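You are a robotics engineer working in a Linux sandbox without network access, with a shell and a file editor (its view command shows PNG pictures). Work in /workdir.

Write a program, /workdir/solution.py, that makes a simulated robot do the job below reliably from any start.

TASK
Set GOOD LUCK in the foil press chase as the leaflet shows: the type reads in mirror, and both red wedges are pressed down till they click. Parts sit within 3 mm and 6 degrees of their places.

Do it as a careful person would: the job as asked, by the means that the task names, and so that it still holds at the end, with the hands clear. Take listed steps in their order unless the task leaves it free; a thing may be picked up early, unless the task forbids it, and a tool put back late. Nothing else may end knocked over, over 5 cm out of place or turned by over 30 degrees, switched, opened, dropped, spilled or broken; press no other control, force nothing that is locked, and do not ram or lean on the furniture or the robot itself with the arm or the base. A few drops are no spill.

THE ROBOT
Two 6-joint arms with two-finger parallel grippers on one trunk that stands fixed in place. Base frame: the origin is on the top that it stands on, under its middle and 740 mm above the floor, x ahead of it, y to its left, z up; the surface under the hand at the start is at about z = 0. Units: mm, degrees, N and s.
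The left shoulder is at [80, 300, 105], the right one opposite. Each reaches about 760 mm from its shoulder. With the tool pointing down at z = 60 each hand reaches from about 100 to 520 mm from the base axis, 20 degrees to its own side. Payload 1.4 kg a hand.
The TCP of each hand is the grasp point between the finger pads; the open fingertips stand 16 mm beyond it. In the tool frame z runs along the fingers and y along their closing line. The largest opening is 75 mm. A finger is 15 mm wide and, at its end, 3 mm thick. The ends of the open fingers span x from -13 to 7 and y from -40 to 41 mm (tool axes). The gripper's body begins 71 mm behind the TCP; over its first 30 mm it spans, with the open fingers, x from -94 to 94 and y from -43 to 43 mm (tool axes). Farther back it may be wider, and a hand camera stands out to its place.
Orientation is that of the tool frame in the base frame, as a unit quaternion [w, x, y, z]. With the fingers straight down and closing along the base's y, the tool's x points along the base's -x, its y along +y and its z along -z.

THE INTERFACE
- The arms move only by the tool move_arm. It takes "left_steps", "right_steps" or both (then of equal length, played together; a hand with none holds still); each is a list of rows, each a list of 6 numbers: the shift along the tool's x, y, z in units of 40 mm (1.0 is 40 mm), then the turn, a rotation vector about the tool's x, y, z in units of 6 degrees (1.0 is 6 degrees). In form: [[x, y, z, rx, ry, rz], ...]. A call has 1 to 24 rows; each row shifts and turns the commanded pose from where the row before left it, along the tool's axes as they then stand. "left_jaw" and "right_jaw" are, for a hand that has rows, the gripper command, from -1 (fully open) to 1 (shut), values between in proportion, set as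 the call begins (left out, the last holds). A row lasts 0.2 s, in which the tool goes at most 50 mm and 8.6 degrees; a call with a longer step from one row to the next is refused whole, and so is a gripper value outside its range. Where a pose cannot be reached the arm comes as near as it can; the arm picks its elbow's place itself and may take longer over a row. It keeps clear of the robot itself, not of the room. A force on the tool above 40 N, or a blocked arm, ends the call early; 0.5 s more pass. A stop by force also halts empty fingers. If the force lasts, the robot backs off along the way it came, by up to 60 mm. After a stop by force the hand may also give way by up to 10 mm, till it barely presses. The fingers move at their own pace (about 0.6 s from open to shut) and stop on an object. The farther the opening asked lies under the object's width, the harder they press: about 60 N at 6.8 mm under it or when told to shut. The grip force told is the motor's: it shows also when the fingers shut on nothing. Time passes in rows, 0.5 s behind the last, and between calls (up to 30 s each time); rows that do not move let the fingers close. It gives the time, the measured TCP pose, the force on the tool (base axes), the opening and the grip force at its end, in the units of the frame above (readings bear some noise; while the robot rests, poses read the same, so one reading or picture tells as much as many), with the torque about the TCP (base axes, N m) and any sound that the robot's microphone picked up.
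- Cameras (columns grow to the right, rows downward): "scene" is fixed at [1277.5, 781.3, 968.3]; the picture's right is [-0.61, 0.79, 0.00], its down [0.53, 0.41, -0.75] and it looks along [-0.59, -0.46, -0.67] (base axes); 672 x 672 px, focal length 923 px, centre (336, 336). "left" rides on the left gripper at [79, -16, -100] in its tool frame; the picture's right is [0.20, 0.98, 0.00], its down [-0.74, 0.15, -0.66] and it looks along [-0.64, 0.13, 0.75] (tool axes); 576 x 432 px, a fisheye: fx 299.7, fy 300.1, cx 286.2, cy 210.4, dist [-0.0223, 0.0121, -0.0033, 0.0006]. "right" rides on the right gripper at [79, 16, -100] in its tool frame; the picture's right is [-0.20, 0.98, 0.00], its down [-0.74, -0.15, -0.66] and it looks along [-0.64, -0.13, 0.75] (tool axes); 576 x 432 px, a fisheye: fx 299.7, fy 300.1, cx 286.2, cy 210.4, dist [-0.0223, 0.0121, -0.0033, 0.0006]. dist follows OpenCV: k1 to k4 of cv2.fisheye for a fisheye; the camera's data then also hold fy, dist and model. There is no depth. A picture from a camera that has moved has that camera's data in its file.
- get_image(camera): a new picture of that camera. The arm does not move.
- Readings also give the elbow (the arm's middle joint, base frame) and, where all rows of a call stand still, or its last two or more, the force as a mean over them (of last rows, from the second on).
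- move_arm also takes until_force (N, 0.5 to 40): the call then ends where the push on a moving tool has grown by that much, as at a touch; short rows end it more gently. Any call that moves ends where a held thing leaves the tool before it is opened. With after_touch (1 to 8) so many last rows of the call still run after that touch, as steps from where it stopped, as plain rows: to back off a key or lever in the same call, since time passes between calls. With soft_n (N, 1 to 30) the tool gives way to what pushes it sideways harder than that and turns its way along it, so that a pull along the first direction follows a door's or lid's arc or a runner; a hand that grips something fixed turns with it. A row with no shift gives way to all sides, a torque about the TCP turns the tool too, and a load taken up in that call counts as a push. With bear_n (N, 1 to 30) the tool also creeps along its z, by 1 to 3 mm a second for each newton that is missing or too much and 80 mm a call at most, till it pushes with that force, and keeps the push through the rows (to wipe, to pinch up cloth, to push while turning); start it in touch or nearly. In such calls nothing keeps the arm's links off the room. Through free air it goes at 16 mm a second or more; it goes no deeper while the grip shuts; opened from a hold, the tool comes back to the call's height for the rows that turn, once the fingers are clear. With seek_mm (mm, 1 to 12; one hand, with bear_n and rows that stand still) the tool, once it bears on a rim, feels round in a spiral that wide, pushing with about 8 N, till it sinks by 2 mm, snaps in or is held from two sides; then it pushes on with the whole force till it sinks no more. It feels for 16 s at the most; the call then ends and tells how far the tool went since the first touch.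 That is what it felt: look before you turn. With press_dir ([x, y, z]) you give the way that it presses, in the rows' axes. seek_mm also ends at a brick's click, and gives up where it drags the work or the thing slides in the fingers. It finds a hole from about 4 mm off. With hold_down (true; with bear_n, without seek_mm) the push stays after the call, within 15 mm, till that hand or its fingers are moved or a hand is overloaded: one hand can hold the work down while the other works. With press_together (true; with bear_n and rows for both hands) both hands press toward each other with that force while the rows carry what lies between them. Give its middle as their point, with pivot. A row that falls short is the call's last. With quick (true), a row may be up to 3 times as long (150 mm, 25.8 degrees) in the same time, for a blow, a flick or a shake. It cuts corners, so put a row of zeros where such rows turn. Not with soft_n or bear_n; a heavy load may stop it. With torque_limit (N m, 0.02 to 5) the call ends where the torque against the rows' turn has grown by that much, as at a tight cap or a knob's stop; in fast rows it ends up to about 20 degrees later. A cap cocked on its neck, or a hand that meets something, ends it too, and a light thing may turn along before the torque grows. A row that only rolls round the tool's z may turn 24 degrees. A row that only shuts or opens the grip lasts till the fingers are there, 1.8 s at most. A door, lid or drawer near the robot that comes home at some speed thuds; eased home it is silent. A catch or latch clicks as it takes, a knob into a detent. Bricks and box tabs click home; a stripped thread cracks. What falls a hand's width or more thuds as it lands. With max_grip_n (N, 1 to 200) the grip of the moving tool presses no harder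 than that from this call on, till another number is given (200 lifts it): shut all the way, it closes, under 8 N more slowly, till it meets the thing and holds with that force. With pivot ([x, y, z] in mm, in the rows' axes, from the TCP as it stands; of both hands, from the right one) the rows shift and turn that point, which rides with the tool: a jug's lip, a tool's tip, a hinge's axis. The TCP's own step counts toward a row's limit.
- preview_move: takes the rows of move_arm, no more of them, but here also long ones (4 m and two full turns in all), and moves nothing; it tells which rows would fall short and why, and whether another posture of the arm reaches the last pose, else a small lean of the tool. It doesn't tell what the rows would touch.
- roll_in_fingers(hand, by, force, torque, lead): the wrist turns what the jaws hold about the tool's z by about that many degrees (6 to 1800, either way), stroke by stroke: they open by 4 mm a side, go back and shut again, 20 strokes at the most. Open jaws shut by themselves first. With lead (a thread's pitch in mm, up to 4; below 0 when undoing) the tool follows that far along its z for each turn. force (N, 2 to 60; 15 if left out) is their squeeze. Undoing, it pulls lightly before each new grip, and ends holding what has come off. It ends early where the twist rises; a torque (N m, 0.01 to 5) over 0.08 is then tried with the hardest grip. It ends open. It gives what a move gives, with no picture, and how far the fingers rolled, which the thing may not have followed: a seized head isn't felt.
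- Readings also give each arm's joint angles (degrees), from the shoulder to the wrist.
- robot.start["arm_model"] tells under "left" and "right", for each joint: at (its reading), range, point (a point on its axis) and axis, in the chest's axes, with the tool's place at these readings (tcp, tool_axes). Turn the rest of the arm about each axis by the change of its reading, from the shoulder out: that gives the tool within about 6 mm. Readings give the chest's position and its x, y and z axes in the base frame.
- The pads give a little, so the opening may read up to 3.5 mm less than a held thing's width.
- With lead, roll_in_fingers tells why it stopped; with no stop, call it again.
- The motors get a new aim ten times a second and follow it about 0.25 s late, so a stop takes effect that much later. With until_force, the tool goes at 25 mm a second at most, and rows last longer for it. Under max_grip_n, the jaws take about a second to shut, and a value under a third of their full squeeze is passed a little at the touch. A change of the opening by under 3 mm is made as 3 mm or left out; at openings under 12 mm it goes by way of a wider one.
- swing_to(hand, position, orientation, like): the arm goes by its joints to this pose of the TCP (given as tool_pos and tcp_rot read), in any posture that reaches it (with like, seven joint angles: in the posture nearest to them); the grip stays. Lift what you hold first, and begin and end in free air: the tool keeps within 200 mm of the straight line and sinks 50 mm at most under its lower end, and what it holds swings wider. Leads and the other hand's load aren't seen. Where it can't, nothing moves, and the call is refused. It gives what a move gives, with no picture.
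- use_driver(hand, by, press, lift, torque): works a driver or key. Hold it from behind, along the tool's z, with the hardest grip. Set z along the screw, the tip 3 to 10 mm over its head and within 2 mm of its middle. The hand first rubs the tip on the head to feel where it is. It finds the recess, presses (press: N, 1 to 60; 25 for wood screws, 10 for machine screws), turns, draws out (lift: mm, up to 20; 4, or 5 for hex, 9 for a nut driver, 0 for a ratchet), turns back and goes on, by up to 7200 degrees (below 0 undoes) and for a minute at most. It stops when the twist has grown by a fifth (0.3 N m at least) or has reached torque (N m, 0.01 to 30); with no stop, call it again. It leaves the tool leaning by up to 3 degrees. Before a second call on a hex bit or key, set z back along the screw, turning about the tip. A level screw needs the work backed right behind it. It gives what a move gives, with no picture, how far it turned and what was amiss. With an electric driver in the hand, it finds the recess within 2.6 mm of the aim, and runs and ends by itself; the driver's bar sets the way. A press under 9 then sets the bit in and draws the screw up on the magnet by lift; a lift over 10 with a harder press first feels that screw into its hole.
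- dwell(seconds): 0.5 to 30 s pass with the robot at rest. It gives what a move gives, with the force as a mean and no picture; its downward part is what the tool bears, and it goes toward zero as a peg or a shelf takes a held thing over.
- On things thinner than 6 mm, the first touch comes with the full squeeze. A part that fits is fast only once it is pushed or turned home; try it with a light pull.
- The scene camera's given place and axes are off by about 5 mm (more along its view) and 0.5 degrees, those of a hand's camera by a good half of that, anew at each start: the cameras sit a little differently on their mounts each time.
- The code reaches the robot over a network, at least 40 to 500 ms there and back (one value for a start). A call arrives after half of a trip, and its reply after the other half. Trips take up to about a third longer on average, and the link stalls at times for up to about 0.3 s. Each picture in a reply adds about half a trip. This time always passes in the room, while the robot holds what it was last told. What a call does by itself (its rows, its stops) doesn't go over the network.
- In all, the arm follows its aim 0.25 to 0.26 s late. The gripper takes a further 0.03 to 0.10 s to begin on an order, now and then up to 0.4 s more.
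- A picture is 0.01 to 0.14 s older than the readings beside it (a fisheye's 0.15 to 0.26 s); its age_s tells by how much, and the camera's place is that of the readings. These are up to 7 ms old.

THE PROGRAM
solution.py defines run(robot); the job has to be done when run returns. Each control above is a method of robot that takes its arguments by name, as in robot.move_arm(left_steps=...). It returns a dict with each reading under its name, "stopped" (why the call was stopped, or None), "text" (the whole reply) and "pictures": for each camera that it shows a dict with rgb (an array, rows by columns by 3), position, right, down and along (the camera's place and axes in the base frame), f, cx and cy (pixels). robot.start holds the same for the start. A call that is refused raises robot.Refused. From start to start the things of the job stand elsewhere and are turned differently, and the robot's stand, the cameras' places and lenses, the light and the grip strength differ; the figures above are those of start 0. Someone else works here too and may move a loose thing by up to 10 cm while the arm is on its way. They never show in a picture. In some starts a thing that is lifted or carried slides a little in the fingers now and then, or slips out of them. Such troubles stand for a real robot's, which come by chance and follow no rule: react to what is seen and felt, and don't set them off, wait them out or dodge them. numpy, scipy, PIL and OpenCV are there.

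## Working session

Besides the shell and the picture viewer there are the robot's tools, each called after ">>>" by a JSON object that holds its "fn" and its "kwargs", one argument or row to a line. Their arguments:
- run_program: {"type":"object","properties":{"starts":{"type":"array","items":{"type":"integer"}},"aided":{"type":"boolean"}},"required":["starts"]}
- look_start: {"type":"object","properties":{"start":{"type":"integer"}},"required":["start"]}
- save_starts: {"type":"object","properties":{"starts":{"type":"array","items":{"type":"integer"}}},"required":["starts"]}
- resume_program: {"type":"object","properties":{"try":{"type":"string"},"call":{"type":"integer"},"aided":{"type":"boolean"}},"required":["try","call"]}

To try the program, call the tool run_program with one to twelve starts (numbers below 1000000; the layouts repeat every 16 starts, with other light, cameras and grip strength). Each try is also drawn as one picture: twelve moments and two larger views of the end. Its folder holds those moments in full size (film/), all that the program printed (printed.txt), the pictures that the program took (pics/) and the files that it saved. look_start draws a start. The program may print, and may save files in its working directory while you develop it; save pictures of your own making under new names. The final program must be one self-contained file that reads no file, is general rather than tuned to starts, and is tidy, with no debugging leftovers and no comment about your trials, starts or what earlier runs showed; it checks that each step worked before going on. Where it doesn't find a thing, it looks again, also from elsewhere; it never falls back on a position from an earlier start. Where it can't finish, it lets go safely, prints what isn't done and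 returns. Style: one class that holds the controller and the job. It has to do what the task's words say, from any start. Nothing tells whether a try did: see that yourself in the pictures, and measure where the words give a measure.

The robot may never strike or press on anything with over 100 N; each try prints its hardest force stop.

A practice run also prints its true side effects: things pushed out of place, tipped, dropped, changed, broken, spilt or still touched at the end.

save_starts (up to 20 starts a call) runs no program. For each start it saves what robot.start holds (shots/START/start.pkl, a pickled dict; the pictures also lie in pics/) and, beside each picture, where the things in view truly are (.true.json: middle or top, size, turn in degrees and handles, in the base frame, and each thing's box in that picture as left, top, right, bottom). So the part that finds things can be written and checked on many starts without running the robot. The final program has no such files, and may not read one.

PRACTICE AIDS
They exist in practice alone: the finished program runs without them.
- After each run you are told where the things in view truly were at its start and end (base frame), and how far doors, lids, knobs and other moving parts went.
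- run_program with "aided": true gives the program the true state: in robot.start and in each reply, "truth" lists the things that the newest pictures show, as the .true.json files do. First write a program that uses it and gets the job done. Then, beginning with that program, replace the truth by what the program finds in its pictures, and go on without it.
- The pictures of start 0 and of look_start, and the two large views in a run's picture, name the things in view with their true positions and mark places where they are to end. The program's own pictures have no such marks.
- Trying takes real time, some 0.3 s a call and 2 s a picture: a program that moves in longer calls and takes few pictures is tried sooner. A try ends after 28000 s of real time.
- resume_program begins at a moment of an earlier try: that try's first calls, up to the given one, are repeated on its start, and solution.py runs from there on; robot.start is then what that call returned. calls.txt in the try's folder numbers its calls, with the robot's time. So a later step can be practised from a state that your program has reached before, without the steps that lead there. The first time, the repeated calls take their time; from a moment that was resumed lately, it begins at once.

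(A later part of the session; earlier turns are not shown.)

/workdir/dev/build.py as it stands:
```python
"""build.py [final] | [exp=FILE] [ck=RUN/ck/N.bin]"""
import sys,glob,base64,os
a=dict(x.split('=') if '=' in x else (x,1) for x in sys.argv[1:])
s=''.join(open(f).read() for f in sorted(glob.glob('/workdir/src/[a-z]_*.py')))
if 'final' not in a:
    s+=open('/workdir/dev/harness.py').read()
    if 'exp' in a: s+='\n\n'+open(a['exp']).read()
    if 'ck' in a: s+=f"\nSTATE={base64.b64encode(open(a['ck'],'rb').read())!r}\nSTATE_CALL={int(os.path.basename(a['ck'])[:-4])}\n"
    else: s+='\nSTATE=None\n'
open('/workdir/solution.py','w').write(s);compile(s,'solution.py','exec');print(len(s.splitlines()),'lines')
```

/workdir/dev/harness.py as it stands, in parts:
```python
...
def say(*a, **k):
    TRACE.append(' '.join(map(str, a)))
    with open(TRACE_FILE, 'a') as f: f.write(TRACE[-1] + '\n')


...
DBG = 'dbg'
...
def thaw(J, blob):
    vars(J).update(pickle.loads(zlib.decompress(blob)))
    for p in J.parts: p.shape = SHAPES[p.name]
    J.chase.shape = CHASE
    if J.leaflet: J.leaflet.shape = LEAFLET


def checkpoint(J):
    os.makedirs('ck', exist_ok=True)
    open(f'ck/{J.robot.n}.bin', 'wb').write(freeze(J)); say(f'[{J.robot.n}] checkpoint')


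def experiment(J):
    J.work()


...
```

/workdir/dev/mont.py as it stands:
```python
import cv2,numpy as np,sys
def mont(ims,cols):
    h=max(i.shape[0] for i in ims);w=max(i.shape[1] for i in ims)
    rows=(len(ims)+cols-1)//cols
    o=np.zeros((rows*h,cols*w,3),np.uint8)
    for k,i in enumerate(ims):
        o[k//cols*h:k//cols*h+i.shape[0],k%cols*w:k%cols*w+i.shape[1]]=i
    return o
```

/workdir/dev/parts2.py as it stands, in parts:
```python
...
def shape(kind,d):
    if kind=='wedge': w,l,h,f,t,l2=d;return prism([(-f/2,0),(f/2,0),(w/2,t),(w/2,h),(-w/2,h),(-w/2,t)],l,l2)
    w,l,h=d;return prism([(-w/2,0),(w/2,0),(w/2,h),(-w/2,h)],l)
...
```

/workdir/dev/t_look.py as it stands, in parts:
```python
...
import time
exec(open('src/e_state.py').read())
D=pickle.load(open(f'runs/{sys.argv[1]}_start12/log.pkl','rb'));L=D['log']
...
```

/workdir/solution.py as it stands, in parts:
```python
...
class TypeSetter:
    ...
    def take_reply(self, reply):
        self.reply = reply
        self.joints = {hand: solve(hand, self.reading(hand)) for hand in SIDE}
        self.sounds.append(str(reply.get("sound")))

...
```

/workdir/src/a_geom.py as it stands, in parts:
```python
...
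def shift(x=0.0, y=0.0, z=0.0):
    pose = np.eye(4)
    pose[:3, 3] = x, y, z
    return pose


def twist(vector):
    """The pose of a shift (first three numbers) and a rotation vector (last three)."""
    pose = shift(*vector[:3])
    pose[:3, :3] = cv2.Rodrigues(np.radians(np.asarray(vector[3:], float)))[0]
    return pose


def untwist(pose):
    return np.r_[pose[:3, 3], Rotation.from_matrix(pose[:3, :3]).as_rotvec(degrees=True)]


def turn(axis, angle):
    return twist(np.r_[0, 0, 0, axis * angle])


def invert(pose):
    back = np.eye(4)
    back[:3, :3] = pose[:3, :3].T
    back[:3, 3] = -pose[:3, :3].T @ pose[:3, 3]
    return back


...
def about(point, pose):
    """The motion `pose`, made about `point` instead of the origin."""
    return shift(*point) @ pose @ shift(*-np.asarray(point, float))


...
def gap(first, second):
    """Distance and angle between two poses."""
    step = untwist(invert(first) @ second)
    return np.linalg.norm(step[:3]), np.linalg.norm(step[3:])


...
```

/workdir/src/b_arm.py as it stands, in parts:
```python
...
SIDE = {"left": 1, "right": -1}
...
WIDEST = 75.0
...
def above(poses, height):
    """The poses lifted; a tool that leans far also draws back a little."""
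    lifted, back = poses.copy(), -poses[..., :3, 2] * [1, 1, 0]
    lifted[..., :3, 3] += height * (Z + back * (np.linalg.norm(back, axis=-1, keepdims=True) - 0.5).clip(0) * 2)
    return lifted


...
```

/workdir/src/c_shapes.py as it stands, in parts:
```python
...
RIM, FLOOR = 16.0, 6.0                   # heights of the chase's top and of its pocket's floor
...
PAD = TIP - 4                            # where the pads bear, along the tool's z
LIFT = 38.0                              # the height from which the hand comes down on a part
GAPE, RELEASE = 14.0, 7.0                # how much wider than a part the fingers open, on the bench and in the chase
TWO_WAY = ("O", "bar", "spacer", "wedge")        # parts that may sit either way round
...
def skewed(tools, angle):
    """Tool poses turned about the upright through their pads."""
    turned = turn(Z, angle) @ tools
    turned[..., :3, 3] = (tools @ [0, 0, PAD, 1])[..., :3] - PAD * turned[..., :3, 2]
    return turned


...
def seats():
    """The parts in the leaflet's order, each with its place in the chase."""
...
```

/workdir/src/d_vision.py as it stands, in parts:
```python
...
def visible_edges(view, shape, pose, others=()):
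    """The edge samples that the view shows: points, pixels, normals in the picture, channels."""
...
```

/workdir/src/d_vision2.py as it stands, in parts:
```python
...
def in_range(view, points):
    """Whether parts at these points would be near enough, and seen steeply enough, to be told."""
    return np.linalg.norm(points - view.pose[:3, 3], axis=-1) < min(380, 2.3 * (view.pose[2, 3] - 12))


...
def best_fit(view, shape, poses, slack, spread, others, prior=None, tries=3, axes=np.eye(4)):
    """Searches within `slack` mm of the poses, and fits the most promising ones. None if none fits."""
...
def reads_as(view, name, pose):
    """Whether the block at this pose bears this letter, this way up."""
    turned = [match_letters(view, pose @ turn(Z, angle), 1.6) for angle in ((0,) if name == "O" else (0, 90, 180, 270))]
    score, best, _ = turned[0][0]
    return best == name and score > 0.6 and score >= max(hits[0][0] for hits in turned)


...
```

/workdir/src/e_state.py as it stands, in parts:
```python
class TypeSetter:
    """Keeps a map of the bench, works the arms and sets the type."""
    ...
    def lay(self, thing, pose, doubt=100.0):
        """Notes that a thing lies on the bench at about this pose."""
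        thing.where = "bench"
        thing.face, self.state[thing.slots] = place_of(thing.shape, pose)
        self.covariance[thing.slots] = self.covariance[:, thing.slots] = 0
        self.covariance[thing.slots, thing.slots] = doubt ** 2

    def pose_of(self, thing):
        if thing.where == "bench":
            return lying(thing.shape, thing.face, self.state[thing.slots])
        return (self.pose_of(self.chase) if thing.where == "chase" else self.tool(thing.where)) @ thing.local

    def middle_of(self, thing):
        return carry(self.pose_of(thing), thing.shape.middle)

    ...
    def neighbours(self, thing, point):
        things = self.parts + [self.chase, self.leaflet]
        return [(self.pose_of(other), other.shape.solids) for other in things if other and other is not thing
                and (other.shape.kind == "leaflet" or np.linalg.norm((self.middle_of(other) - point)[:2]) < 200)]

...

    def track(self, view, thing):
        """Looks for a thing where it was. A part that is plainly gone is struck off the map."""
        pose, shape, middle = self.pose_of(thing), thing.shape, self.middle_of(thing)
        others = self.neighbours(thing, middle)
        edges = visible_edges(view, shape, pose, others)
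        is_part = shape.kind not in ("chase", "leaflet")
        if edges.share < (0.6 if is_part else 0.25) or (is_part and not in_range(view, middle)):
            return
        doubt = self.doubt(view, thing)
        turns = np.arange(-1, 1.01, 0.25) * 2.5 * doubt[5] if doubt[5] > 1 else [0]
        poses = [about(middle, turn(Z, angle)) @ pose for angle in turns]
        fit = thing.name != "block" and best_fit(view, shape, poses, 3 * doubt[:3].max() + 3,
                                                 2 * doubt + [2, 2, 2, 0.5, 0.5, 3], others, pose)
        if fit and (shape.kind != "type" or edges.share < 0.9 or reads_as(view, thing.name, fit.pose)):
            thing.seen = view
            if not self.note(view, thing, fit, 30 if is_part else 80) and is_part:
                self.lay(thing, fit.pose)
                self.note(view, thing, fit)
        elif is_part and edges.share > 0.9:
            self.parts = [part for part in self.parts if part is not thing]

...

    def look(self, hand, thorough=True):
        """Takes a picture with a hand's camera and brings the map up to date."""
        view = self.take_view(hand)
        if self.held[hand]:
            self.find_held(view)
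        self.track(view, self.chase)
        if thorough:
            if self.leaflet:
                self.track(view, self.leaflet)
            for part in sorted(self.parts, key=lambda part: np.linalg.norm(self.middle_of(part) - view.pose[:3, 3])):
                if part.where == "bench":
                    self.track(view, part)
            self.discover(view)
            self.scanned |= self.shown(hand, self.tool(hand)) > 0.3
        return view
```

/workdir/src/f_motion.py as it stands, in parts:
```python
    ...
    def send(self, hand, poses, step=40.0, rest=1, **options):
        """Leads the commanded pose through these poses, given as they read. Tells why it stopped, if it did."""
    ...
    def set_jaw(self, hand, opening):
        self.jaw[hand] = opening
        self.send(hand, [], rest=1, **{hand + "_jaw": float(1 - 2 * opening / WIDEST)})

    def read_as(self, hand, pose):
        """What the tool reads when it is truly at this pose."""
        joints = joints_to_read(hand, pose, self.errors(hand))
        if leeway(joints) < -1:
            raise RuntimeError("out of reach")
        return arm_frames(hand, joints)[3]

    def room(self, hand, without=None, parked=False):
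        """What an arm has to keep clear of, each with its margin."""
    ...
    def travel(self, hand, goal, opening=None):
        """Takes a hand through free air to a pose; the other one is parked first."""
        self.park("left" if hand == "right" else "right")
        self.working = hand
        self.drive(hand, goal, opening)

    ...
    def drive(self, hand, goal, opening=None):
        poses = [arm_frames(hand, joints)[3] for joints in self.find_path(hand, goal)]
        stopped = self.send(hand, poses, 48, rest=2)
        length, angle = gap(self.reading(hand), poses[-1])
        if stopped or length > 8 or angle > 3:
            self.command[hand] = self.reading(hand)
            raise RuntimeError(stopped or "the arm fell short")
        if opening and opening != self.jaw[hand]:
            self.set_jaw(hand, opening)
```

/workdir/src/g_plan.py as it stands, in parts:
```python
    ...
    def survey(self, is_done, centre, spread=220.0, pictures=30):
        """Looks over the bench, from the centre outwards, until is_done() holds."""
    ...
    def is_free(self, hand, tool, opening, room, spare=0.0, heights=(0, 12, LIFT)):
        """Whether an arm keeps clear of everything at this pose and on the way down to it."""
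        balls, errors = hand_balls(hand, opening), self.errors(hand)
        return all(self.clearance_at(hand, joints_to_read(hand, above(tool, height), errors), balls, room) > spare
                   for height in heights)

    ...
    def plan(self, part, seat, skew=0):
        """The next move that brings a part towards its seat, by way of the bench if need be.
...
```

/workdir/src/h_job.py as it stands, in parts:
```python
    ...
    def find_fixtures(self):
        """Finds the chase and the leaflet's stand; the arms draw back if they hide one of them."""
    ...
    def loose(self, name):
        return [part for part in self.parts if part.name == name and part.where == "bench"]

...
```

```bash
cd /workdir && cat > src/g_plan2.py <<'E'
    # ------------------------------------------------------------ handling

    def glide(self, hand, *poses, step=8.0, **options):
        """Leads the tool along straight lines through true poses."""
        return self.send(hand, [self.read_as(hand, pose) for pose in poses], step, **options)

    def lead(self, part, *poses, **options):
        """Leads a held part through poses."""
        return self.glide(part.where, *[pose @ invert(part.local) for pose in poses], **options)

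    def rise(self, hand):
        self.glide(hand, above(self.tool(hand), LIFT))

    def holds(self, hand, width):
        return -4.5 < self.reply[hand + "_opening"] - width < 2

    def forget(self, part):
        self.parts = [other for other in self.parts if other is not part]
        self.held = {hand: None if held is part else held for hand, held in self.held.items()}

    def pick(self, part, move):
        """Takes a part off the bench. Tells whether the hand has it."""
        hand, opening = move.hand, move.width + GAPE + abs(move.skew) / 2
        planned = skewed(self.pose_of(part) @ move.grasp, move.skew)
        self.travel(hand, above(planned, LIFT), opening)
        for thorough in (True, False):
            self.look(hand, thorough, part)
            tool = skewed(self.pose_of(part) @ move.grasp, move.skew)
            length, angle = gap(planned, tool)
            if not any(part is other for other in self.parts) or length > 10 or angle > 10:
                return False
            if thorough and not self.is_free(hand, tool, opening, self.room(hand, without=part), -2):
                return False
            if gap(self.tool(hand), tool)[0] > 2 and self.glide(hand, tool):
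                self.rise(hand)
                return False
        self.set_jaw(hand, 0)
        if not self.holds(hand, move.width):
            self.set_jaw(hand, opening)
            self.rise(hand)
            return False
        pads = self.tool(hand) @ shift(z=PAD)
        miss = untwist(invert(pads) @ skewed(self.pose_of(part) @ move.grasp, move.skew) @ shift(z=PAD))
        part.grip = part.local = about(PAD * Z, twist(miss * [1, 0, 1, 0, 1, 0])) @ invert(move.grasp)
        part.where, part.width, self.held[hand] = hand, move.width, part
        self.rise(hand)
        return True

    def bring(self, part, pose):
        """Carries a held part to well above a pose, and looks."""
        hand = part.where
        self.travel(hand, above(pose @ invert(part.local), LIFT))
        self.look(hand)

    def release(self, part, gape):
        hand = part.where
        self.glide(hand, self.tool(hand), rest=0)
        self.set_jaw(hand, part.width + gape)
        self.held[hand] = None

    def set_down(self, part, pose):
        hand = part.where
        self.bring(part, pose)
        self.lead(part, above(pose @ invert(part.local), 8) @ part.local, shift(z=-2) @ pose)
        landed = self.pose_of(part)
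        self.release(part, GAPE)
        self.lay(part, landed, 2)
        self.rise(hand)
        self.look(hand, True, part)

    def offset(self, part, seat):
        """How far a part is from its seat, in the chase's axes."""
        way = turn(Z, 180 * (part.name in TWO_WAY and self.pose_of(part)[:3, 0] @ self.pose_of(self.chase)[:3, 0] < 0))
        return untwist(invert(self.pose_of(self.chase) @ seat) @ self.pose_of(part) @ way)

    def insert(self, part, seat, goal):
        """Sets a held part into the chase, low edge first, so that the walls guide it."""
        hand, depth = part.where, RIM - FLOOR
        way = turn(Z, 180 * (goal[:3, 0] @ self.pose_of(self.chase)[:3, 0] < 0))
        self.bring(part, goal)
        side = np.sign(seat[1, 3]) or 1
        if part.name == "bar":
            end = 1
            pivot = np.array([end, side, 0]) * part.shape.size / 2
            stages = [(-2.5, -2.5, depth + 3, 8, 3.5, 0), (-2.5, -2.5, depth - 5, 8, 3.5, 0), (3, 3, depth - 6, 8, 3.5, 0),
                      (3, 1.5, depth - 5, 8, 0, 1.2), (2, 2, depth - 6, 8, 0, -1.2), (0, 0, depth - 7, 0, 0, 0),
                      (0, 0, -4, 0, 0, 0)]
        else:
            end, pivot = 1, np.zeros(3)
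            back = 0 if part.name == "wedge" else -3
            stages = [(back, -2, depth + 4.5, 7, 0, 0), (back, -2, depth - 4, 7, 0, 0), (back, 3.5, depth - 6, 7, 0, 0),
                      (back, 1, depth - 7, 0, 0, 0), (back, 0, -3, 0, 0, 0), (-1.5 * back, 0, -1.5, 0, 0, 0)]

        def at(x, y, z, roll, pitch, yaw):
            tilt = turn(Z, side * end * yaw) @ turn(Y, end * pitch) @ turn(X, -side * roll)
            return self.pose_of(self.chase) @ seat @ shift(end * x, side * y, z) @ about(pivot, tilt) @ way

        self.lead(part, at(*np.add(stages[0], (0, 0, 12, 0, 0, 0))), at(*stages[0]))
        self.look(hand, False)
        for stage in stages:
            self.lead(part, at(*stage), step=2)
            self.probe(part, seat, stage)
        if part.name == "wedge":
            self.send(hand, [], rest=10, bear_n=28)
            self.probe(part, seat, None)
        self.look(hand, False)
        self.probe(part, seat, None)
        local = invert(self.pose_of(self.chase)) @ self.pose_of(part)
        self.release(part, RELEASE)
        part.where, part.local, part.seat = "chase", local, seat
        self.rise(hand)
        self.look(hand)
        self.probe(part, seat, 'after')

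    def choose(self, name, seat):
        """The part of this name that is easiest to set, and its next move."""
        for skew in (0, 15, -15, 30, -30, 42, -42):
            moves = [(part, self.plan(part, seat, skew)) for part in self.loose(name)]
            moves = [(part, move) for part, move in moves if move]
            if moves:
                return min(moves, key=lambda pair: pair[1].count)
        raise RuntimeError("no way to take it")

    def set_part(self, name, seat):
        for _ in range(8):
            if not self.survey(lambda: self.loose(name), self.middle_of(self.chase)):
                raise RuntimeError("not found")
            part, move = self.choose(name, seat)
            if self.pick(part, move):
                if move.seats:
                    return self.insert(part, seat, move.goal)
                self.set_down(part, move.goal)

    def work(self):
        self.find_fixtures()
        self.survey(self.has_all, self.middle_of(self.chase))
        for name, seat in seats():
            self.set_part(name, seat)

E
python - <<'E'
s=open('src/e_state.py').read()
s=s.replace('''    def track(self, view, thing):''','''    def track(self, view, thing, sought=False):''')
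s=s.replace('''        if edges.share < (0.6 if is_part else 0.25) or (is_part and not in_range(view, middle)):''','''        if edges.share < (0.6 if is_part and not sought else 0.25) or (is_part and not sought and not in_range(view, middle)):''')
s=s.replace('''        if fit and (shape.kind != "type" or edges.share < 0.9 or reads_as(view, thing.name, fit.pose)):''','''        plain = edges.share > 0.9 and in_range(view, middle)
        if fit and (shape.kind != "type" or not plain or reads_as(view, thing.name, fit.pose)):''')
s=s.replace('''        elif is_part and edges.share > 0.9:
            self.parts = [part for part in self.parts if part is not thing]''','''        elif is_part and plain:
            self.forget(thing)''')
s=s.replace('''    def look(self, hand, thorough=True):''','''    def find_seated(self, view, part):
        """Measures how a part sits in the chase."""
        chase, pose = self.pose_of(self.chase), self.pose_of(part)
        others = self.neighbours(part, pose[:3, 3])
        if visible_edges(view, part.shape, pose, others).share > 0.3 and in_range(view, pose[:3, 3]):
            fit = best_fit(view, part.shape, [pose], 4, (3, 1, 1, 1, 1, 2), others, pose, axes=chase)
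            if fit:
                part.local, part.seen = invert(chase) @ fit.pose, view

    def look(self, hand, thorough=True, sought=None):''')
s=s.replace('''        if thorough:
            if self.leaflet:''','''        if sought:
            self.track(view, sought, True)
        if thorough:
            if self.leaflet:''')
s=s.replace('''                if part.where == "bench":
                    self.track(view, part)
''','''                if part.where == "bench" and part is not sought:
                    self.track(view, part)
                elif part.where == "chase" and self.chase.seen is view:
                    self.find_seated(view, part)
''')
open('src/e_state.py','w').write(s)
s=open('src/f_motion.py').read()
s=s.replace('''        self.jaw[hand] = opening
        self.send(hand, [], rest=1, **{hand + "_jaw": float(1 - 2 * opening / WIDEST)})''','''        self.send(hand, [], rest=1, **{hand + "_jaw": float(1 - 2 * opening / WIDEST)})
        self.jaw[hand] = self.reply[hand + "_opening"]''').replace("if opening and opening != self.jaw[hand]:","if opening and abs(opening - self.jaw[hand]) > 2:")
open('src/f_motion.py','w').write(s)
s=open('dev/harness.py').read()
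s=s.replace('''def experiment(J):''','''def probe(J, part, seat, stage):
    h = J.working
    say(f'    [{J.robot.n}]', part.name, stage, 'at', J.offset(part, seat).round(1), 'F', (J.pose_of(J.chase)[:3, :3].T @ J.reply[h + '_wrist_force']).round(1), 'open', J.reply[h + '_opening'])
TypeSetter.probe = probe
_set_part = TypeSetter.set_part
def set_part(J, *a):
    checkpoint(J)
    return _set_part(J, *a)
TypeSetter.set_part = set_part
_held = TypeSetter.find_held
def find_held(J, view):
    p = J.held[view.camera]; r = _held(J, view)
    if p.where in SIDE: say('    held', p.name, p.seen is view, untwist(about(-PAD * Z, p.local @ invert(p.grip))).round(1))
    return r
TypeSetter.find_held = find_held


def experiment(J):''')
open('dev/harness.py','w').write(s)
E
cat > dev/x4.py <<'E'
def experiment(J):
    for name, seat in seats()[:4]:
        J.set_part(name, seat)
    checkpoint(J)
E
python dev/build.py exp=dev/x4.py ck=runs/008_start12/ck/12.bin
cat > dev/tr.sh <<'E'
#!/bin/bash
# tr.sh [run-prefix] : trace without the map dump
d=$(ls -d /workdir/runs/${1}* | tail -1); echo $d; grep -v -E '^    \S+ (bench|chase) [0-9]|^    (left|right|chase) \[' $d/trace.txt | cut -c1-${W:-190}
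E
chmod +x dev/tr.sh
```

```text
1638 lines
```

>>> {"fn": "resume_program", "kwargs": {
  "try": "008_start12",
  "call": 12
}}

```text
start 12: the program ran to its end; ended at 218 s after 116 calls; force stops 0; side effects: none; picture: runs/011_start12/film.png
truly, at the start (base frame, mm): line spacing bar middle [194.0, 108.0, 5.0], turned -89.0 degrees; end spacer middle [258.0, -254.0, 10.0], turned 103.0 degrees; letter g type block middle [123.0, 125.0, 12.0], turned 86.0 degrees; letter o type block middle [380.0, 276.0, 12.0], turned -63.0 degrees; letter o type block middle [336.0, -297.0, 12.0], turned 175.0 degrees; letter d type block middle [226.0, -138.0, 12.0], turned 38.0 degrees; end spacer middle [305.0, 143.0, 10.0], turned 33.0 degrees; letter l type block middle [226.0, -210.0, 12.0], turned -44.0 degrees; letter u type block middle [392.0, -2.0, 12.0], turned -164.0 degrees; letter c type block middle [139.0, 198.0, 12.0], turned -12.0 degrees; letter k type block middle [223.0, 328.0, 12.0], turned -169.0 degrees; locking wedge middle [378.0, -102.0, 7.0], turned 116.0 degrees; locking wedge middle [352.0, -193.0, 7.0], turned 171.0 degrees; letter t type block middle [310.0, -220.0, 12.0], turned -94.0 degrees; letter e type block middle [250.0, 160.0, 12.0], turned -90.0 degrees; leaflet middle [554.0, 3.0, 133.0], turned -83.0 degrees
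truly, at the end (base frame, mm): line spacing bar middle [285.0, 0.0, 11.0], turned -90.0 degrees; end spacer middle [307.0, -52.0, 16.0], turned -90.0 degrees; letter g type block middle [307.0, -35.0, 18.0], turned -90.0 degrees; letter o type block middle [380.0, 276.0, 12.0], turned -63.0 degrees; letter o type block middle [336.0, -297.0, 12.0], turned 175.0 degrees; letter d type block middle [226.0, -138.0, 12.0], turned 38.0 degrees; end spacer middle [263.0, -52.0, 16.0], turned -90.0 degrees; letter l type block middle [226.0, -210.0, 12.0], turned -44.0 degrees; letter u type block middle [392.0, -2.0, 12.0], turned -164.0 degrees; letter c type block middle [139.0, 198.0, 12.0], turned -12.0 degrees; letter k type block middle [223.0, 328.0, 12.0], turned -169.0 degrees; locking wedge middle [378.0, -102.0, 7.0], turned 116.0 degrees; locking wedge middle [352.0, -193.0, 7.0], turned 171.0 degrees; letter t type block middle [310.0, -220.0, 12.0], turned -94.0 degrees; letter e type block middle [250.0, 160.0, 12.0], turned -90.0 degrees; leaflet middle [554.0, 3.0, 133.0], turned -83.0 degrees
```

```bash
cd /workdir && dev/tr.sh
```

```text
/workdir/runs/011_start12
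[12] checkpoint
[12] 25s > set_part bar [0. 0. 6.]h0
[12] 25s > survey fn [283.6   -3.55  16.  ]
[12] < survey [namespace(name='bar', shape=namespace(edges=array([[[-62.06 cpu 1.3
[12] 25s > plan <bar> [0. 0. 6.]h0 0
[12] < plan <right lean 5 seats True n 1 skew 0 goal [284.  -4.]> cpu 0.7
[12] 25s > pick <bar> <right lean 5 seats True n 1 skew 0 goal [284.  -4.]>
  [16] look right [190.9  97.8  55.8]h-90 C - spacer G  GONE ['bar'] 0.9s
[16] < pick False cpu 1.1
[16] 36s > survey fn [283.03  -1.1   16.  ]
  [19] look right [209.9 -36.9 131.5]h-75 C L U E wedge G NEW [('bar', 0, 203, 38)]  1.0s
[19] < survey [namespace(name='bar', shape=namespace(edges=array([[[-62.06 cpu 2.4
[19] 42s > plan <bar> [0. 0. 6.]h0 0
[19] < plan <right lean 5 seats True n 1 skew 0 goal [284.   1.]> cpu 0.6
[19] 42s > pick <bar> <right lean 5 seats True n 1 skew 0 goal [284.   1.]>
  [22] look right [203.5  37.2  54.5]h-89 C - U G bar   0.5s
  [24] look right [207.6  39.8  18.8]h-88 C - bar   0.2s
[27] < pick True cpu 0.8
[27] 53s > insert <bar> [0. 0. 6.]h0 [284.4   1.1   6. ]h90
    held bar True [-0.7 -0.  -0.8 -0.1 -0.2 -0.1]
  [29] look right [280.4  -0.6  57.6]h-90 C - U wedge G bar^   0.4s
    held bar True [ 1.8 -0.1 -0.7 -0.  -1.9 -0.7]
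  [31] look right [285.   -1.4  38.9]h-90 C - bar^   0.1s
    [32] bar (-2.5, -2.5, 13.0, 8, 3.5, 0) at [-1.4 -2.3 14.6 -8.2  3.5  0.3] F [ 1.6 -0.9 -1.9] open 17.5
    [33] bar (-2.5, -2.5, 5.0, 8, 3.5, 0) at [-1.7 -1.4  9.  -7.9  3.6  0.5] F [0.4 1.5 0.9] open 17.5
    [34] bar (3, 3, 4.0, 8, 3.5, 0) at [ 0.4  0.6  8.6 -8.3  3.8  0.3] F [-0.2 -1.3 -1.4] open 17.5
    [35] bar (3, 1.5, 5.0, 8, 0, 1.2) at [ 1.8 -1.8  5.2 -8.7  0.9  0.9] F [ 1.5 -0.7 -1.2] open 17.5
    [36] bar (2, 2, 4.0, 8, 0, -1.2) at [ 2.  -0.5  4.7 -9.1  0.1  0.4] F [ 1.7 -1.7  0.2] open 17.5
    [37] bar (0, 0, 3.0, 0, 0, 0) at [ 0.6 -1.   1.1 -1.  -0.3  0.3] F [-1.1  1.1  0. ] open 17.5
    [38] bar (0, 0, -4, 0, 0, 0) at [ 0.6 -1.   0.2 -0.8 -0.1  0.3] F [-2.4  0.9  3.7] open 17.5
    held bar True [-1.1 -0.  -0.9 -0.1 -2.2 -0.3]
  [39] look right [286.2  -1.2  22.8]h-90 C - bar^   0.1s
    [39] bar None at [-1.2 -0.  -0.7 -0.9  0.  -0.2] F [-2.4  0.9  3.7] open 17.5
  [43] look right [285.9  -2.3  56.4]h-90 C - U wedge G bar*   0.3s
    [43] bar after at [-1.2  0.  -0.7 -0.9  0.  -0.2] F [-4.6  3.6  0.7] open 24.5
[43] checkpoint
[43] 73s > set_part spacer [52.3 22.   6. ]h0
[43] 73s > survey fn [285.9   -1.45  16.  ]
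[43] < survey [namespace(name='spacer', shape=namespace(edges=array([[[ -3 cpu 1.2
[43] 73s > plan <spacer> [52.3 22.   6. ]h0 0
[43] < plan <left lean -0 seats False n 2 skew 0 goal [180.   0.]> cpu 2.6
[43] 73s > plan <spacer> [52.3 22.   6. ]h0 0
[43] < plan <right lean 5 seats True n 1 skew 0 goal [308. -54.]> cpu 1.4
[43] 73s > pick <spacer> <right lean 5 seats True n 1 skew 0 goal [308. -54.]>
  [47] look right [ 262.9 -253.7   66.1]h103 - - wedge O T L spacer   0.7s
  [49] look right [ 257.7 -253.9   26.6]h103 - - spacer   0.1s
[51] < pick True cpu 0.9
[51] 92s > insert <spacer> [52.3 22.   6. ]h0 [308.3 -53.6   6. ]h-90
    held spacer False [-0.  0.  0.  0.  0.  0.]
  [54] look right [309.1 -54.8  70.7]h-90 C L U wedge bar*   0.3s
    held spacer True [-1.4  0.  -0.6  0.  -2.  -0. ]
  [56] look right [308.  -50.1  48.4]h-90 C - spacer^   0.1s
    [57] spacer (-3, -2, 14.5, 7, 0, 0) at [-3.4 -1.1 15.  -6.8  0.4  0.1] F [ 0.5 -1.1  0.6] open 24.4
    [58] spacer (-3, -2, 6.0, 7, 0, 0) at [-3.  -1.8  7.3 -7.   0.3  0.1] F [-0.3  0.9  0.4] open 24.4
    [59] spacer (-3, 3.5, 4.0, 7, 0, 0) at [-2.1 -0.1  4.3 -7.4 -0.1  0. ] F [ 0.3 -1.7 -1.2] open 24.4
    [60] spacer (-3, 1, 3.0, 0, 0, 0) at [-2.3 -0.4  1.6 -0.8  0.1  0.3] F [-0.4  0.9  0.2] open 24.4
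    [61] spacer (-3, 0, -3, 0, 0, 0) at [-2.4 -0.5  1.1 -0.4  0.1  0.1] F [-1.3  1.1  2.9] open 24.4
    [62] spacer (4.5, 0, -1.5, 0, 0, 0) at [-0.7  0.8  1.4  0.1  0.9  0.1] F [-1.7  0.7  3. ] open 24.4
    held spacer True [-1.4  0.  -0.6  0.  -2.3 -0. ]
  [63] look right [307.  -54.5  32.3]h-90 C - spacer^   0.1s
    [63] spacer None at [-1.   0.6  0.   0.   1.2  0.2] F [-1.7  0.7  3. ] open 24.4
  [67] look right [307.8 -55.3  66. ]h-90 C L U wedge spacer* bar*   0.3s
    [67] spacer after at [ 0.2 -0.  -0.7  0.   0.8  0.2] F [-0.6  0.2 -0.9] open 32.3
[67] checkpoint
[67] 114s > set_part spacer [ 52.3 -22.    6. ]h0
[67] 114s > survey fn [284.28  -1.58  16.  ]
[67] < survey [namespace(name='spacer', shape=namespace(edges=array([[[ -3 cpu 1.3
[67] 114s > plan <spacer> [ 52.3 -22.    6. ]h0 0
[67] < plan <left lean 5 seats True n 1 skew 0 goal [262. -54.]> cpu 1.8
[67] 114s > pick <spacer> <left lean 5 seats True n 1 skew 0 goal [262. -54.]>
  [71] look left [302.1 138.7  66.5]h-147 C - U E spacer K   0.6s
  [73] look left [302.1 138.8  27.7]h-147 C - spacer   0.1s
[75] < pick True cpu 0.9
[75] 132s > insert <spacer> [ 52.3 -22.    6. ]h0 [262.5 -54.    6. ]h-90
    held spacer True [-0.1  0.  -0.1  0.1 -0.7 -0.1]
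  [77] look left [263.6 -52.2  69.8]h91 C L U spacer^ wedge spacer* bar*   0.7s
    held spacer True [-0.1  0.  -0.1  0.  -0.8 -0. ]
  [79] look left [261.4 -50.5  47.2]h90 C - spacer^   0.1s
    [80] spacer (-3, -2, 14.5, 7, 0, 0) at [-3.5  2.2 14.   6.9  0.2 -0.1] F [0.5 1.1 0.3] open 24.4
    [81] spacer (-3, -2, 6.0, 7, 0, 0) at [-2.8  2.3  9.1  7.1 -0.2 -0.2] F [ 0.3 -0.1  1.8] open 24.4
    [82] spacer (-3, 3.5, 4.0, 7, 0, 0) at [-2.4  1.2  8.5  8.1 -0.2 -0.2] F [1.1 1.8 2.9] open 24.4
    [83] spacer (-3, 1, 3.0, 0, 0, 0) at [-2.3  0.7  3.   0.7 -0.1  0.2] F [-1.4  0.  -0.2] open 24.4
    [84] spacer (-3, 0, -3, 0, 0, 0) at [-2.5  1.1  0.2  0.6  0.   0.1] F [-0.  -0.4  1.4] open 24.4
    [85] spacer (4.5, 0, -1.5, 0, 0, 0) at [-1.4 -0.1  0.4  0.1  1.1  0.1] F [-1.9 -0.8  1. ] open 24.4
    held spacer True [-0.1  0.  -0.1  0.  -0.9 -0. ]
  [86] look left [262.4 -52.4  34.2]h90 C - spacer^   0.1s
    [86] spacer None at [-1.3 -0.3  0.7  0.   1.2  0.1] F [-1.9 -0.8  1. ] open 24.4
  [90] look left [263.  -54.1  68.8]h90 C L U spacer* wedge spacer* bar*   0.5s
    [90] spacer after at [-1.8 -0.6  0.4 -0.   1.   0.4] F [-1.5 -1.3 -2. ] open 32.3
[90] checkpoint
[90] 153s > set_part G [35.4 22.   6. ]h0
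[90] 153s > survey fn [284.43  -1.9   16.  ]
[90] < survey [namespace(name='G', shape=namespace(edges=array([[[ -3.12,  cpu 1.2
[90] 153s > plan <G> [35.4 22.   6. ]h0 0
[90] < plan <left lean -0 seats False n 2 skew 0 goal [180.   0.]> cpu 3.3
[90] 153s > pick <G> <left lean -0 seats False n 2 skew 0 goal [180.   0.]>
  [93] look left [121.6 119.8  67. ]h84 C L E G C bar*   0.4s
  [95] look left [120.9 119.7  28.4]h84 C - G   0.2s
[98] < pick True cpu 0.7
[98] 168s > set_down <G> [180.   0.   0.]h-135
    held G True [-0.1  0.1  0.8  0.  -0.9 -0.1]
  [100] look left [181.2   1.7  63.3]h-135 C - D U spacer* wedge G^ C spacer*   0.5s
  [105] look left [182.9  -0.2  63. ]h-135 C - D U spacer* wedge G C spacer*   0.5s
[105] 180s > survey fn [284.81  -2.42  16.  ]
[105] < survey [namespace(name='G', shape=namespace(edges=array([[[ -3.12,  cpu 1.3
[105] 180s > plan <G> [35.4 22.   6. ]h0 0
[105] < plan <right lean -0 seats True n 1 skew 0 goal [307. -38.]> cpu 3.2
[105] 180s > pick <G> <right lean -0 seats True n 1 skew 0 goal [307. -38.]>
  [109] look right [181.5  -2.8  63.1]h-135 C - wedge D spacer* wedge G C spacer*   0.5s
  [111] look right [182.   -0.5  27.4]h-135 C - G   0.2s
[113] < pick True cpu 0.8
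[113] 199s > insert <G> [35.4 22.   6. ]h0 [307.  -37.8   6. ]h-90
    held G True [ 0.2  0.   0.1  0.1 -3.5 -0.1]
  [115] look right [305.6 -38.6  68.1]h-90 C L U spacer* wedge G^ spacer*   0.4s
    held G True [ 0.4  0.1 -0.3  0.  -3.8 -0.1]
  [117] look right [309.8 -33.2  46.8]h-90 C - G^   0.1s
    [118] G (-3, -2, 14.5, 7, 0, 0) at [-3.8 -1.3 12.1 -7.1  0.2 -0.2] F [ 1.  -1.  -1.6] open 24.6
    [119] G (-3, -2, 6.0, 7, 0, 0) at [-4.1 -0.6  5.1 -7.   0.3 -0.2] F [-0.2 -1.1 -1.2] open 24.6
    [120] G (-3, 3.5, 4.0, 7, 0, 0) at [-3.  -0.1  3.1 -7.4 -0.1 -0.1] F [ 0.6 -2.1 -0.3] open 24.6
    [121] G (-3, 1, 3.0, 0, 0, 0) at [-3.4 -0.   1.8 -0.7 -0.2  0.2] F [-1.4  2.2  0.3] open 24.6
    [122] G (-3, 0, -3, 0, 0, 0) at [-3.7  0.   1.4 -0.4  0.   0.2] F [-1.6  1.   3.6] open 24.6
    [123] G (4.5, 0, -1.5, 0, 0, 0) at [-1.1  0.6  1.7  0.4  1.   0.1] F [-2.4  0.2  2.4] open 24.6
    held G True [ 0.7  0.1 -0.4 -0.1 -2.6 -0. ]
  [124] look right [306.9 -36.4  33.7]h-90 C - G^   0.1s
    [124] G None at [-0.1  0.   0.6 -0.  -0.4  0.1] F [-2.4  0.2  2.4] open 24.6
  [128] look right [308.4 -36.4  67.6]h-90 C L U spacer* wedge G* spacer* bar*   0.4s
    [128] G after at [-0.2  0.   1.  -0.3 -0.1  1.3] F [ 2.4 -2.5 -1.6] open 32.8
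[128] checkpoint
```

```bash
cd /workdir && sed -i 's/    if callable(a): return .fn./    if callable(a): return "fn"\n    if isinstance(a, (list, tuple)): return " ".join(map(describe, a))/' dev/harness.py && cat > dev/x4.py <<'E'
def experiment(J):
    for name, seat in seats()[4:]:
        J.set_part(name, seat)
    checkpoint(J)
E
python dev/build.py exp=dev/x4.py ck=runs/011_start12/ck/128.bin; tail -2 runs/011_start12/calls.txt
```

```text
1639 lines
127 218.3 s move_arm
128 218.4 s get_image
```

>>> {"fn": "resume_program", "kwargs": {
  "try": "011_start12",
  "call": 128
}}

```text
start 12: the program ran to its end; ended at 291 s after 45 calls; force stops 0; side effects: none; picture: runs/012_start12/film.png
truly, at the start (base frame, mm): line spacing bar middle [194.0, 108.0, 5.0], turned -89.0 degrees; end spacer middle [258.0, -254.0, 10.0], turned 103.0 degrees; letter g type block middle [123.0, 125.0, 12.0], turned 86.0 degrees; letter o type block middle [380.0, 276.0, 12.0], turned -63.0 degrees; letter o type block middle [336.0, -297.0, 12.0], turned 175.0 degrees; letter d type block middle [226.0, -138.0, 12.0], turned 38.0 degrees; end spacer middle [305.0, 143.0, 10.0], turned 33.0 degrees; letter l type block middle [226.0, -210.0, 12.0], turned -44.0 degrees; letter u type block middle [392.0, -2.0, 12.0], turned -164.0 degrees; letter c type block middle [139.0, 198.0, 12.0], turned -12.0 degrees; letter k type block middle [223.0, 328.0, 12.0], turned -169.0 degrees; locking wedge middle [378.0, -102.0, 7.0], turned 116.0 degrees; locking wedge middle [352.0, -193.0, 7.0], turned 171.0 degrees; letter t type block middle [310.0, -220.0, 12.0], turned -94.0 degrees; letter e type block middle [250.0, 160.0, 12.0], turned -90.0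 degrees; leaflet middle [554.0, 3.0, 133.0], turned -83.0 degrees
truly, at the end (base frame, mm): line spacing bar middle [285.0, 0.0, 11.0], turned -90.0 degrees; end spacer middle [307.0, -52.0, 16.0], turned -90.0 degrees; letter g type block middle [308.0, -35.0, 18.0], turned -90.0 degrees; letter o type block middle [307.0, 16.0, 18.0], turned -90.0 degrees; letter o type block middle [307.0, -13.0, 18.0], turned -90.0 degrees; letter d type block middle [226.0, -138.0, 12.0], turned 38.0 degrees; end spacer middle [263.0, -52.0, 16.0], turned -90.0 degrees; letter l type block middle [226.0, -210.0, 12.0], turned -44.0 degrees; letter u type block middle [392.0, -2.0, 12.0], turned -164.0 degrees; letter c type block middle [139.0, 198.0, 12.0], turned -12.0 degrees; letter k type block middle [223.0, 328.0, 12.0], turned -169.0 degrees; locking wedge middle [378.0, -102.0, 7.0], turned 116.0 degrees; locking wedge middle [352.0, -193.0, 7.0], turned 171.0 degrees; letter e type block middle [250.0, 160.0, 12.0], turned -90.0 degrees; letter t type block middle [310.0, -220.0, 12.0], turned -94.0 degrees; leaflet middle [554.0, 3.0, 133.0], turned -83.0 degrees
 r = old(J, *a, **k)
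  File "solution.py", line 1318, in pick
    self.travel(hand, above(planned, LIFT), opening)
    ~~~~~~~~~~~^^^^^^^^^^^^^^^^^^^^^^^^^^^^^^^^^^^^^
  File "solution.py", line 1159, in travel
    self.drive(hand, goal, opening)
    ~~~~~~~~~~^^^^^^^^^^^^^^^^^^^^^
  File "solution.py", line 1166, in drive
    poses = [arm_frames(hand, joints)[3] for joints in self.find_path(hand, goal)]
                                                       ~~~~~~~~~~~~~~^^^^^^^^^^^^
  File "solution.py", line 1153, in find_path
    raise RuntimeError("no free way")
RuntimeError: no free way
```

```bash
cd /workdir && dev/tr.sh | head -50; grep -E '^    \S+ (bench|chase) [0-9]' runs/012_start12/trace.txt
```

```text
/workdir/runs/012_start12
[128] checkpoint
[128] 218s > set_part O [13.3 22.   6. ]h0
[128] 218s > survey fn [284.69  -2.28  16.  ]
[128] < survey <O> <O> cpu 1.3
[128] 218s > plan <O> [13.3 22.   6. ]h0 0
[128] < plan <right lean -0 seats True n 1 skew 0 goal [307. -16.]> cpu 2.7
[128] 218s > plan <O> [13.3 22.   6. ]h0 0
[128] < plan <left lean -0 seats True n 1 skew 0 goal [307. -16.]> cpu 2.1
[128] 218s > pick <O> <right lean -0 seats True n 1 skew 0 goal [307. -16.]>
  [131] look right [ 339.6 -302.1   64. ]h175 - - wedge O T wedge   0.4s
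  [133] look right [ 337.4 -300.2   27.6]h175 - - O   0.1s
[135] < pick True cpu 0.6
[135] 235s > insert <O> [13.3 22.   6. ]h0 [306.7 -15.5   6. ]h-90
    held O True [ 0.2 -0.1 -2.1  0.1 -1.3 -0. ]
  [137] look right [304.9 -14.1  66.7]h-90 C - O^ U spacer* wedge G* spacer* bar*   0.6s
    held O True [ 0.1 -0.1 -2.   0.  -1.3 -0. ]
  [139] look right [307.9 -10.7  43.4]h-90 C - O^   0.2s
    [140] O (-3, -2, 14.5, 7, 0, 0) at [-4.1 -1.8 13.4 -6.9  0.3 -0.1] F [-0.1  0.5 -0.7] open 24.6
    [141] O (-3, -2, 6.0, 7, 0, 0) at [-4.6 -1.   5.  -6.7  0.3 -0.1] F [-0.  -0.4 -0.8] open 24.6
    [142] O (-3, 3.5, 4.0, 7, 0, 0) at [-4.1  0.2  3.7 -7.2  0.2  0. ] F [ 0.3 -1.7  1.5] open 24.6
    [143] O (-3, 1, 3.0, 0, 0, 0) at [-4.9  0.4  2.1 -0.6  0.3  0.1] F [-1.1  0.9  1.2] open 24.6
    [144] O (-3, 0, -3, 0, 0, 0) at [-5.   0.3  1.7 -0.4  0.6  0.1] F [-2.8  0.4  3.8] open 24.6
    [145] O (4.5, 0, -1.5, 0, 0, 0) at [-3.7  1.   1.8  0.5  1.5  0.1] F [-3.2 -0.1  2.5] open 24.6
    held O True [ 0.4  0.  -2.3 -0.1 -0.4  0. ]
  [146] look right [307.1 -11.1  31.9]h-90 C - O^   0.1s
    [146] O None at [-3.1  0.5  1.   0.2  0.6  0.1] F [-3.2 -0.1  2.5] open 24.6
  [150] look right [308.1 -11.4  65.6]h-90 C - O* U spacer* wedge G* spacer* bar*   0.5s
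    [150] O after at [-2.6  0.1  0.8 -0.1  0.1  0.4] F [-0.6 -0.3 -1. ] open 32.8
[150] checkpoint
[150] 255s > set_part O [-9.3 22.   6. ]h0
[150] 255s > survey fn [284.64  -2.28  16.  ]
[150] < survey <O> cpu 1.3
[150] 255s > plan <O> [-9.3 22.   6. ]h0 0
[150] < plan <left lean -0 seats True n 1 skew 0 goal [307.   7.]> cpu 2.0
[150] 255s > pick <O> <left lean -0 seats True n 1 skew 0 goal [307.   7.]>
  [153] look left [379.3 274.9  65.5]h118 C - E O   0.5s
  [155] look left [380.3 273.   29.6]h117 C - O   0.2s
[158] < pick True cpu 0.8
[158] 272s > insert <O> [-9.3 22.   6. ]h0 [306.6   7.1   6. ]h90
    held O True [ 0.4  0.  -0.2 -0.  -0.5 -0. ]
  [160] look left [307.4   2.8  69.3]h90 C L U spacer* O^ G* spacer* bar*   0.5s
    held O True [ 0.3  0.  -0.3  0.  -1.   0. ]
  [162] look left [308.4   5.9  55. ]h90 C - O^   0.1s
    [163] O (-3, -2, 14.5, 7, 0, 0) at [-0.7 -1.1 22.4 -6.6 -0.5 -0.2] F [3.1 3.2 3.8] open 24.6
    [164] O (-3, -2, 6.0, 7, 0, 0) at [-0.4 -1.  21.6 -6.3 -0.9 -0.2] F [1.3 1.4 7. ] open 24.6
    [165] O (-3, 3.5, 4.0, 7, 0, 0) at [-0.8 -0.  21.4 -6.4 -0.8 -0.2] F [-1.4 -2.6  6.7] open 24.6
    [166] O (-3, 1, 3.0, 0, 0, 0) at [-6.4 -0.3  1.9 -0.6  0.8 -0.1] F [1.  1.3 0.8] open 24.6
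    [167] O (-3, 0, -3, 0, 0, 0) at [-7.4 -0.4  0.1 -0.2  0.9 -0.1] F [0.1 1.1 2.3] open 24.6
    [168] O (4.5, 0, -1.5, 0, 0, 0) at [-4.3 -0.8  0.4 -0.4  1.6  0. ] F [-7.  -3.   0.1] open 24.6
    wedge bench 1 [ 351.9 -194.7    7. ] -8.9
    O chase 0 [307. -14.  18.] -89.4
    T bench 0 [ 310.3 -222.    10.9] -93.9
    L bench 0 [ 226.1 -212.3   10.9] -44.2
    D bench 0 [ 226.3 -140.6   10.9] 37.4
    U bench 0 [391.7  -4.2  10.9] -163.9
    E bench 0 [249.4 157.6  10.9] -89.7
    spacer chase 0 [262.2 -54.8  13.7] -89.8
    wedge bench 1 [ 377.7 -103.8    7. ] -64.8
    O chase 0 [306.8  13.9  17.8] 89.4
    G chase 0 [307.1 -35.6  18.6] -89.6
    C bench 0 [138.4 195.7  10.9] -12.6
    spacer chase 0 [307.1 -54.3  14.9] -88.9
    K bench 0 [222.2 325.7  10.9] -168.6
    bar chase 0 [284.5  -1.5  12.2] 90.2
```

```bash
cd /workdir && dev/tr.sh | sed -n 51,66p; cat > dev/ld.py <<'E'
import sys,glob,pickle,time
sys.path.insert(0,'/workdir/dev')
from mont import mont
for _f in sorted(glob.glob('/workdir/src/[a-z]_*.py')): exec(compile(open(_f).read(),_f,'exec'))
_src=dict(globals())
exec(compile(open('/workdir/dev/harness.py').read(),'/workdir/dev/harness.py','exec'))
TRACE_FILE='/dev/stdout';DBG='/tmp/dbg'
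def say(*a,**k): print(*a)
def checkpoint(J): pass
def rundir(r): return sorted(glob.glob(f'/workdir/runs/{r}*'))[-1]
def unstrip(r):
    r=dict(r);r['pictures']={c:{**p,'rgb':cv2.imdecode(p['rgb'],1)} for c,p in r.get('pictures',{}).items()};return r
class Replay:
    class Refused(Exception): pass
    def __init__(s,r,n=None):
        s.log=pickle.load(open(rundir(r)+'/log.pkl','rb'));s.start=unstrip(s.log[0][2])
        cks=[int(f.split('/')[-1][:-4]) for f in glob.glob(rundir(r)+'/ck/*.bin')]
        src=open(rundir(r)+'/solution.py').read()
        s.base=int(src.split('STATE_CALL=')[-1]) if 'STATE_CALL=' in src else 0
        s.n=s.base if n is None else n
    def at(s,n): return s.log[n-s.base]
    def __getattr__(s,name):
        def call(**k):
            s.n+=1;nm,kk,r=s.at(s.n)
            assert nm==name,(s.n,nm,name)
            return unstrip(r)
        return call
def load(r,n=None):
    R=Replay(r,n);J=TypeSetter(R)
    if n is not None: thaw(J,open(f'{rundir(r)}/ck/{n}.bin','rb').read())
    return J
def goto(J,n):
    """takes the readings of the last move before call n"""
    k=n-1
    while J.robot.at(k)[0] in ('get_image','preview_move'): k-=1
    J.take_reply(J.robot.at(k)[2]);J.robot.n=n-1
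    for h in SIDE: J.jaw[h]=J.reply[h+'_opening']
E
cat > dev/v.py <<'E'
import sys,glob,cv2
sys.path.insert(0,'/workdir/dev')
from mont import mont
d=sorted(glob.glob(f'/workdir/runs/{sys.argv[1]}*'))[-1];ims=[]
for a in sys.argv[2:]:
    n,*c=a.split(':');im=cv2.imread(f'{d}/dbg/{int(n):04d}.jpg')
    if c:
        x,y,r=map(int,c[0].split(',')) if c[0] else (576,380,260)
        im=cv2.resize(im[max(0,y-r):y+r,max(0,x-r):x+r],(640,640),interpolation=cv2.INTER_CUBIC);cv2.putText(im,n,(3,22),0,.8,(0,255,255),2)
    elif len(sys.argv)>3: im=cv2.resize(im,None,fx=.6,fy=.6,interpolation=cv2.INTER_AREA)
    ims.append(im)
cv2.imwrite('/workdir/dev/m0.png',mont(ims,min(len(ims),2 if len(ims)<5 else 3)))
E
python dev/v.py 012 150: 160: 162: 169:
```

```text
    held O True [ 0.2  0.  -0.3  0.1 -1.4 -0. ]
  [169] look left [307.   10.2  33.2]h90 C - O^   0.2s
    [169] O None at [-5.2  0.2  0.3 -0.4  1.4  0.3] F [-7.  -3.   0.1] open 24.6
  [173] look left [307.4  10.2  66.9]h91 C L O* U spacer* O* G* spacer* bar*   0.4s
    [173] O after at [-6.9  0.   0.9 -0.6  0.5 -0.7] F [ 0.3  0.9 -1.5] open 32.8
[173] checkpoint
[173] 291s > set_part D [-30.9  22.    6. ]h0
[173] 291s > survey fn [284.64  -2.27  16.  ]
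[173] < survey <D> cpu 1.3
[173] 291s > plan <D> [-30.9  22.    6. ]h0 0
[173] < plan <left lean 5 seats True n 1 skew 0 goal [307.  29.]> cpu 3.2
[173] 291s > pick <D> <left lean 5 seats True n 1 skew 0 goal [307.  29.]>
[173] ! pick raised no free way
[173] ! set_part raised no free way
Traceback (most recent call last):
  File "solution.py", line 1624, in run
```

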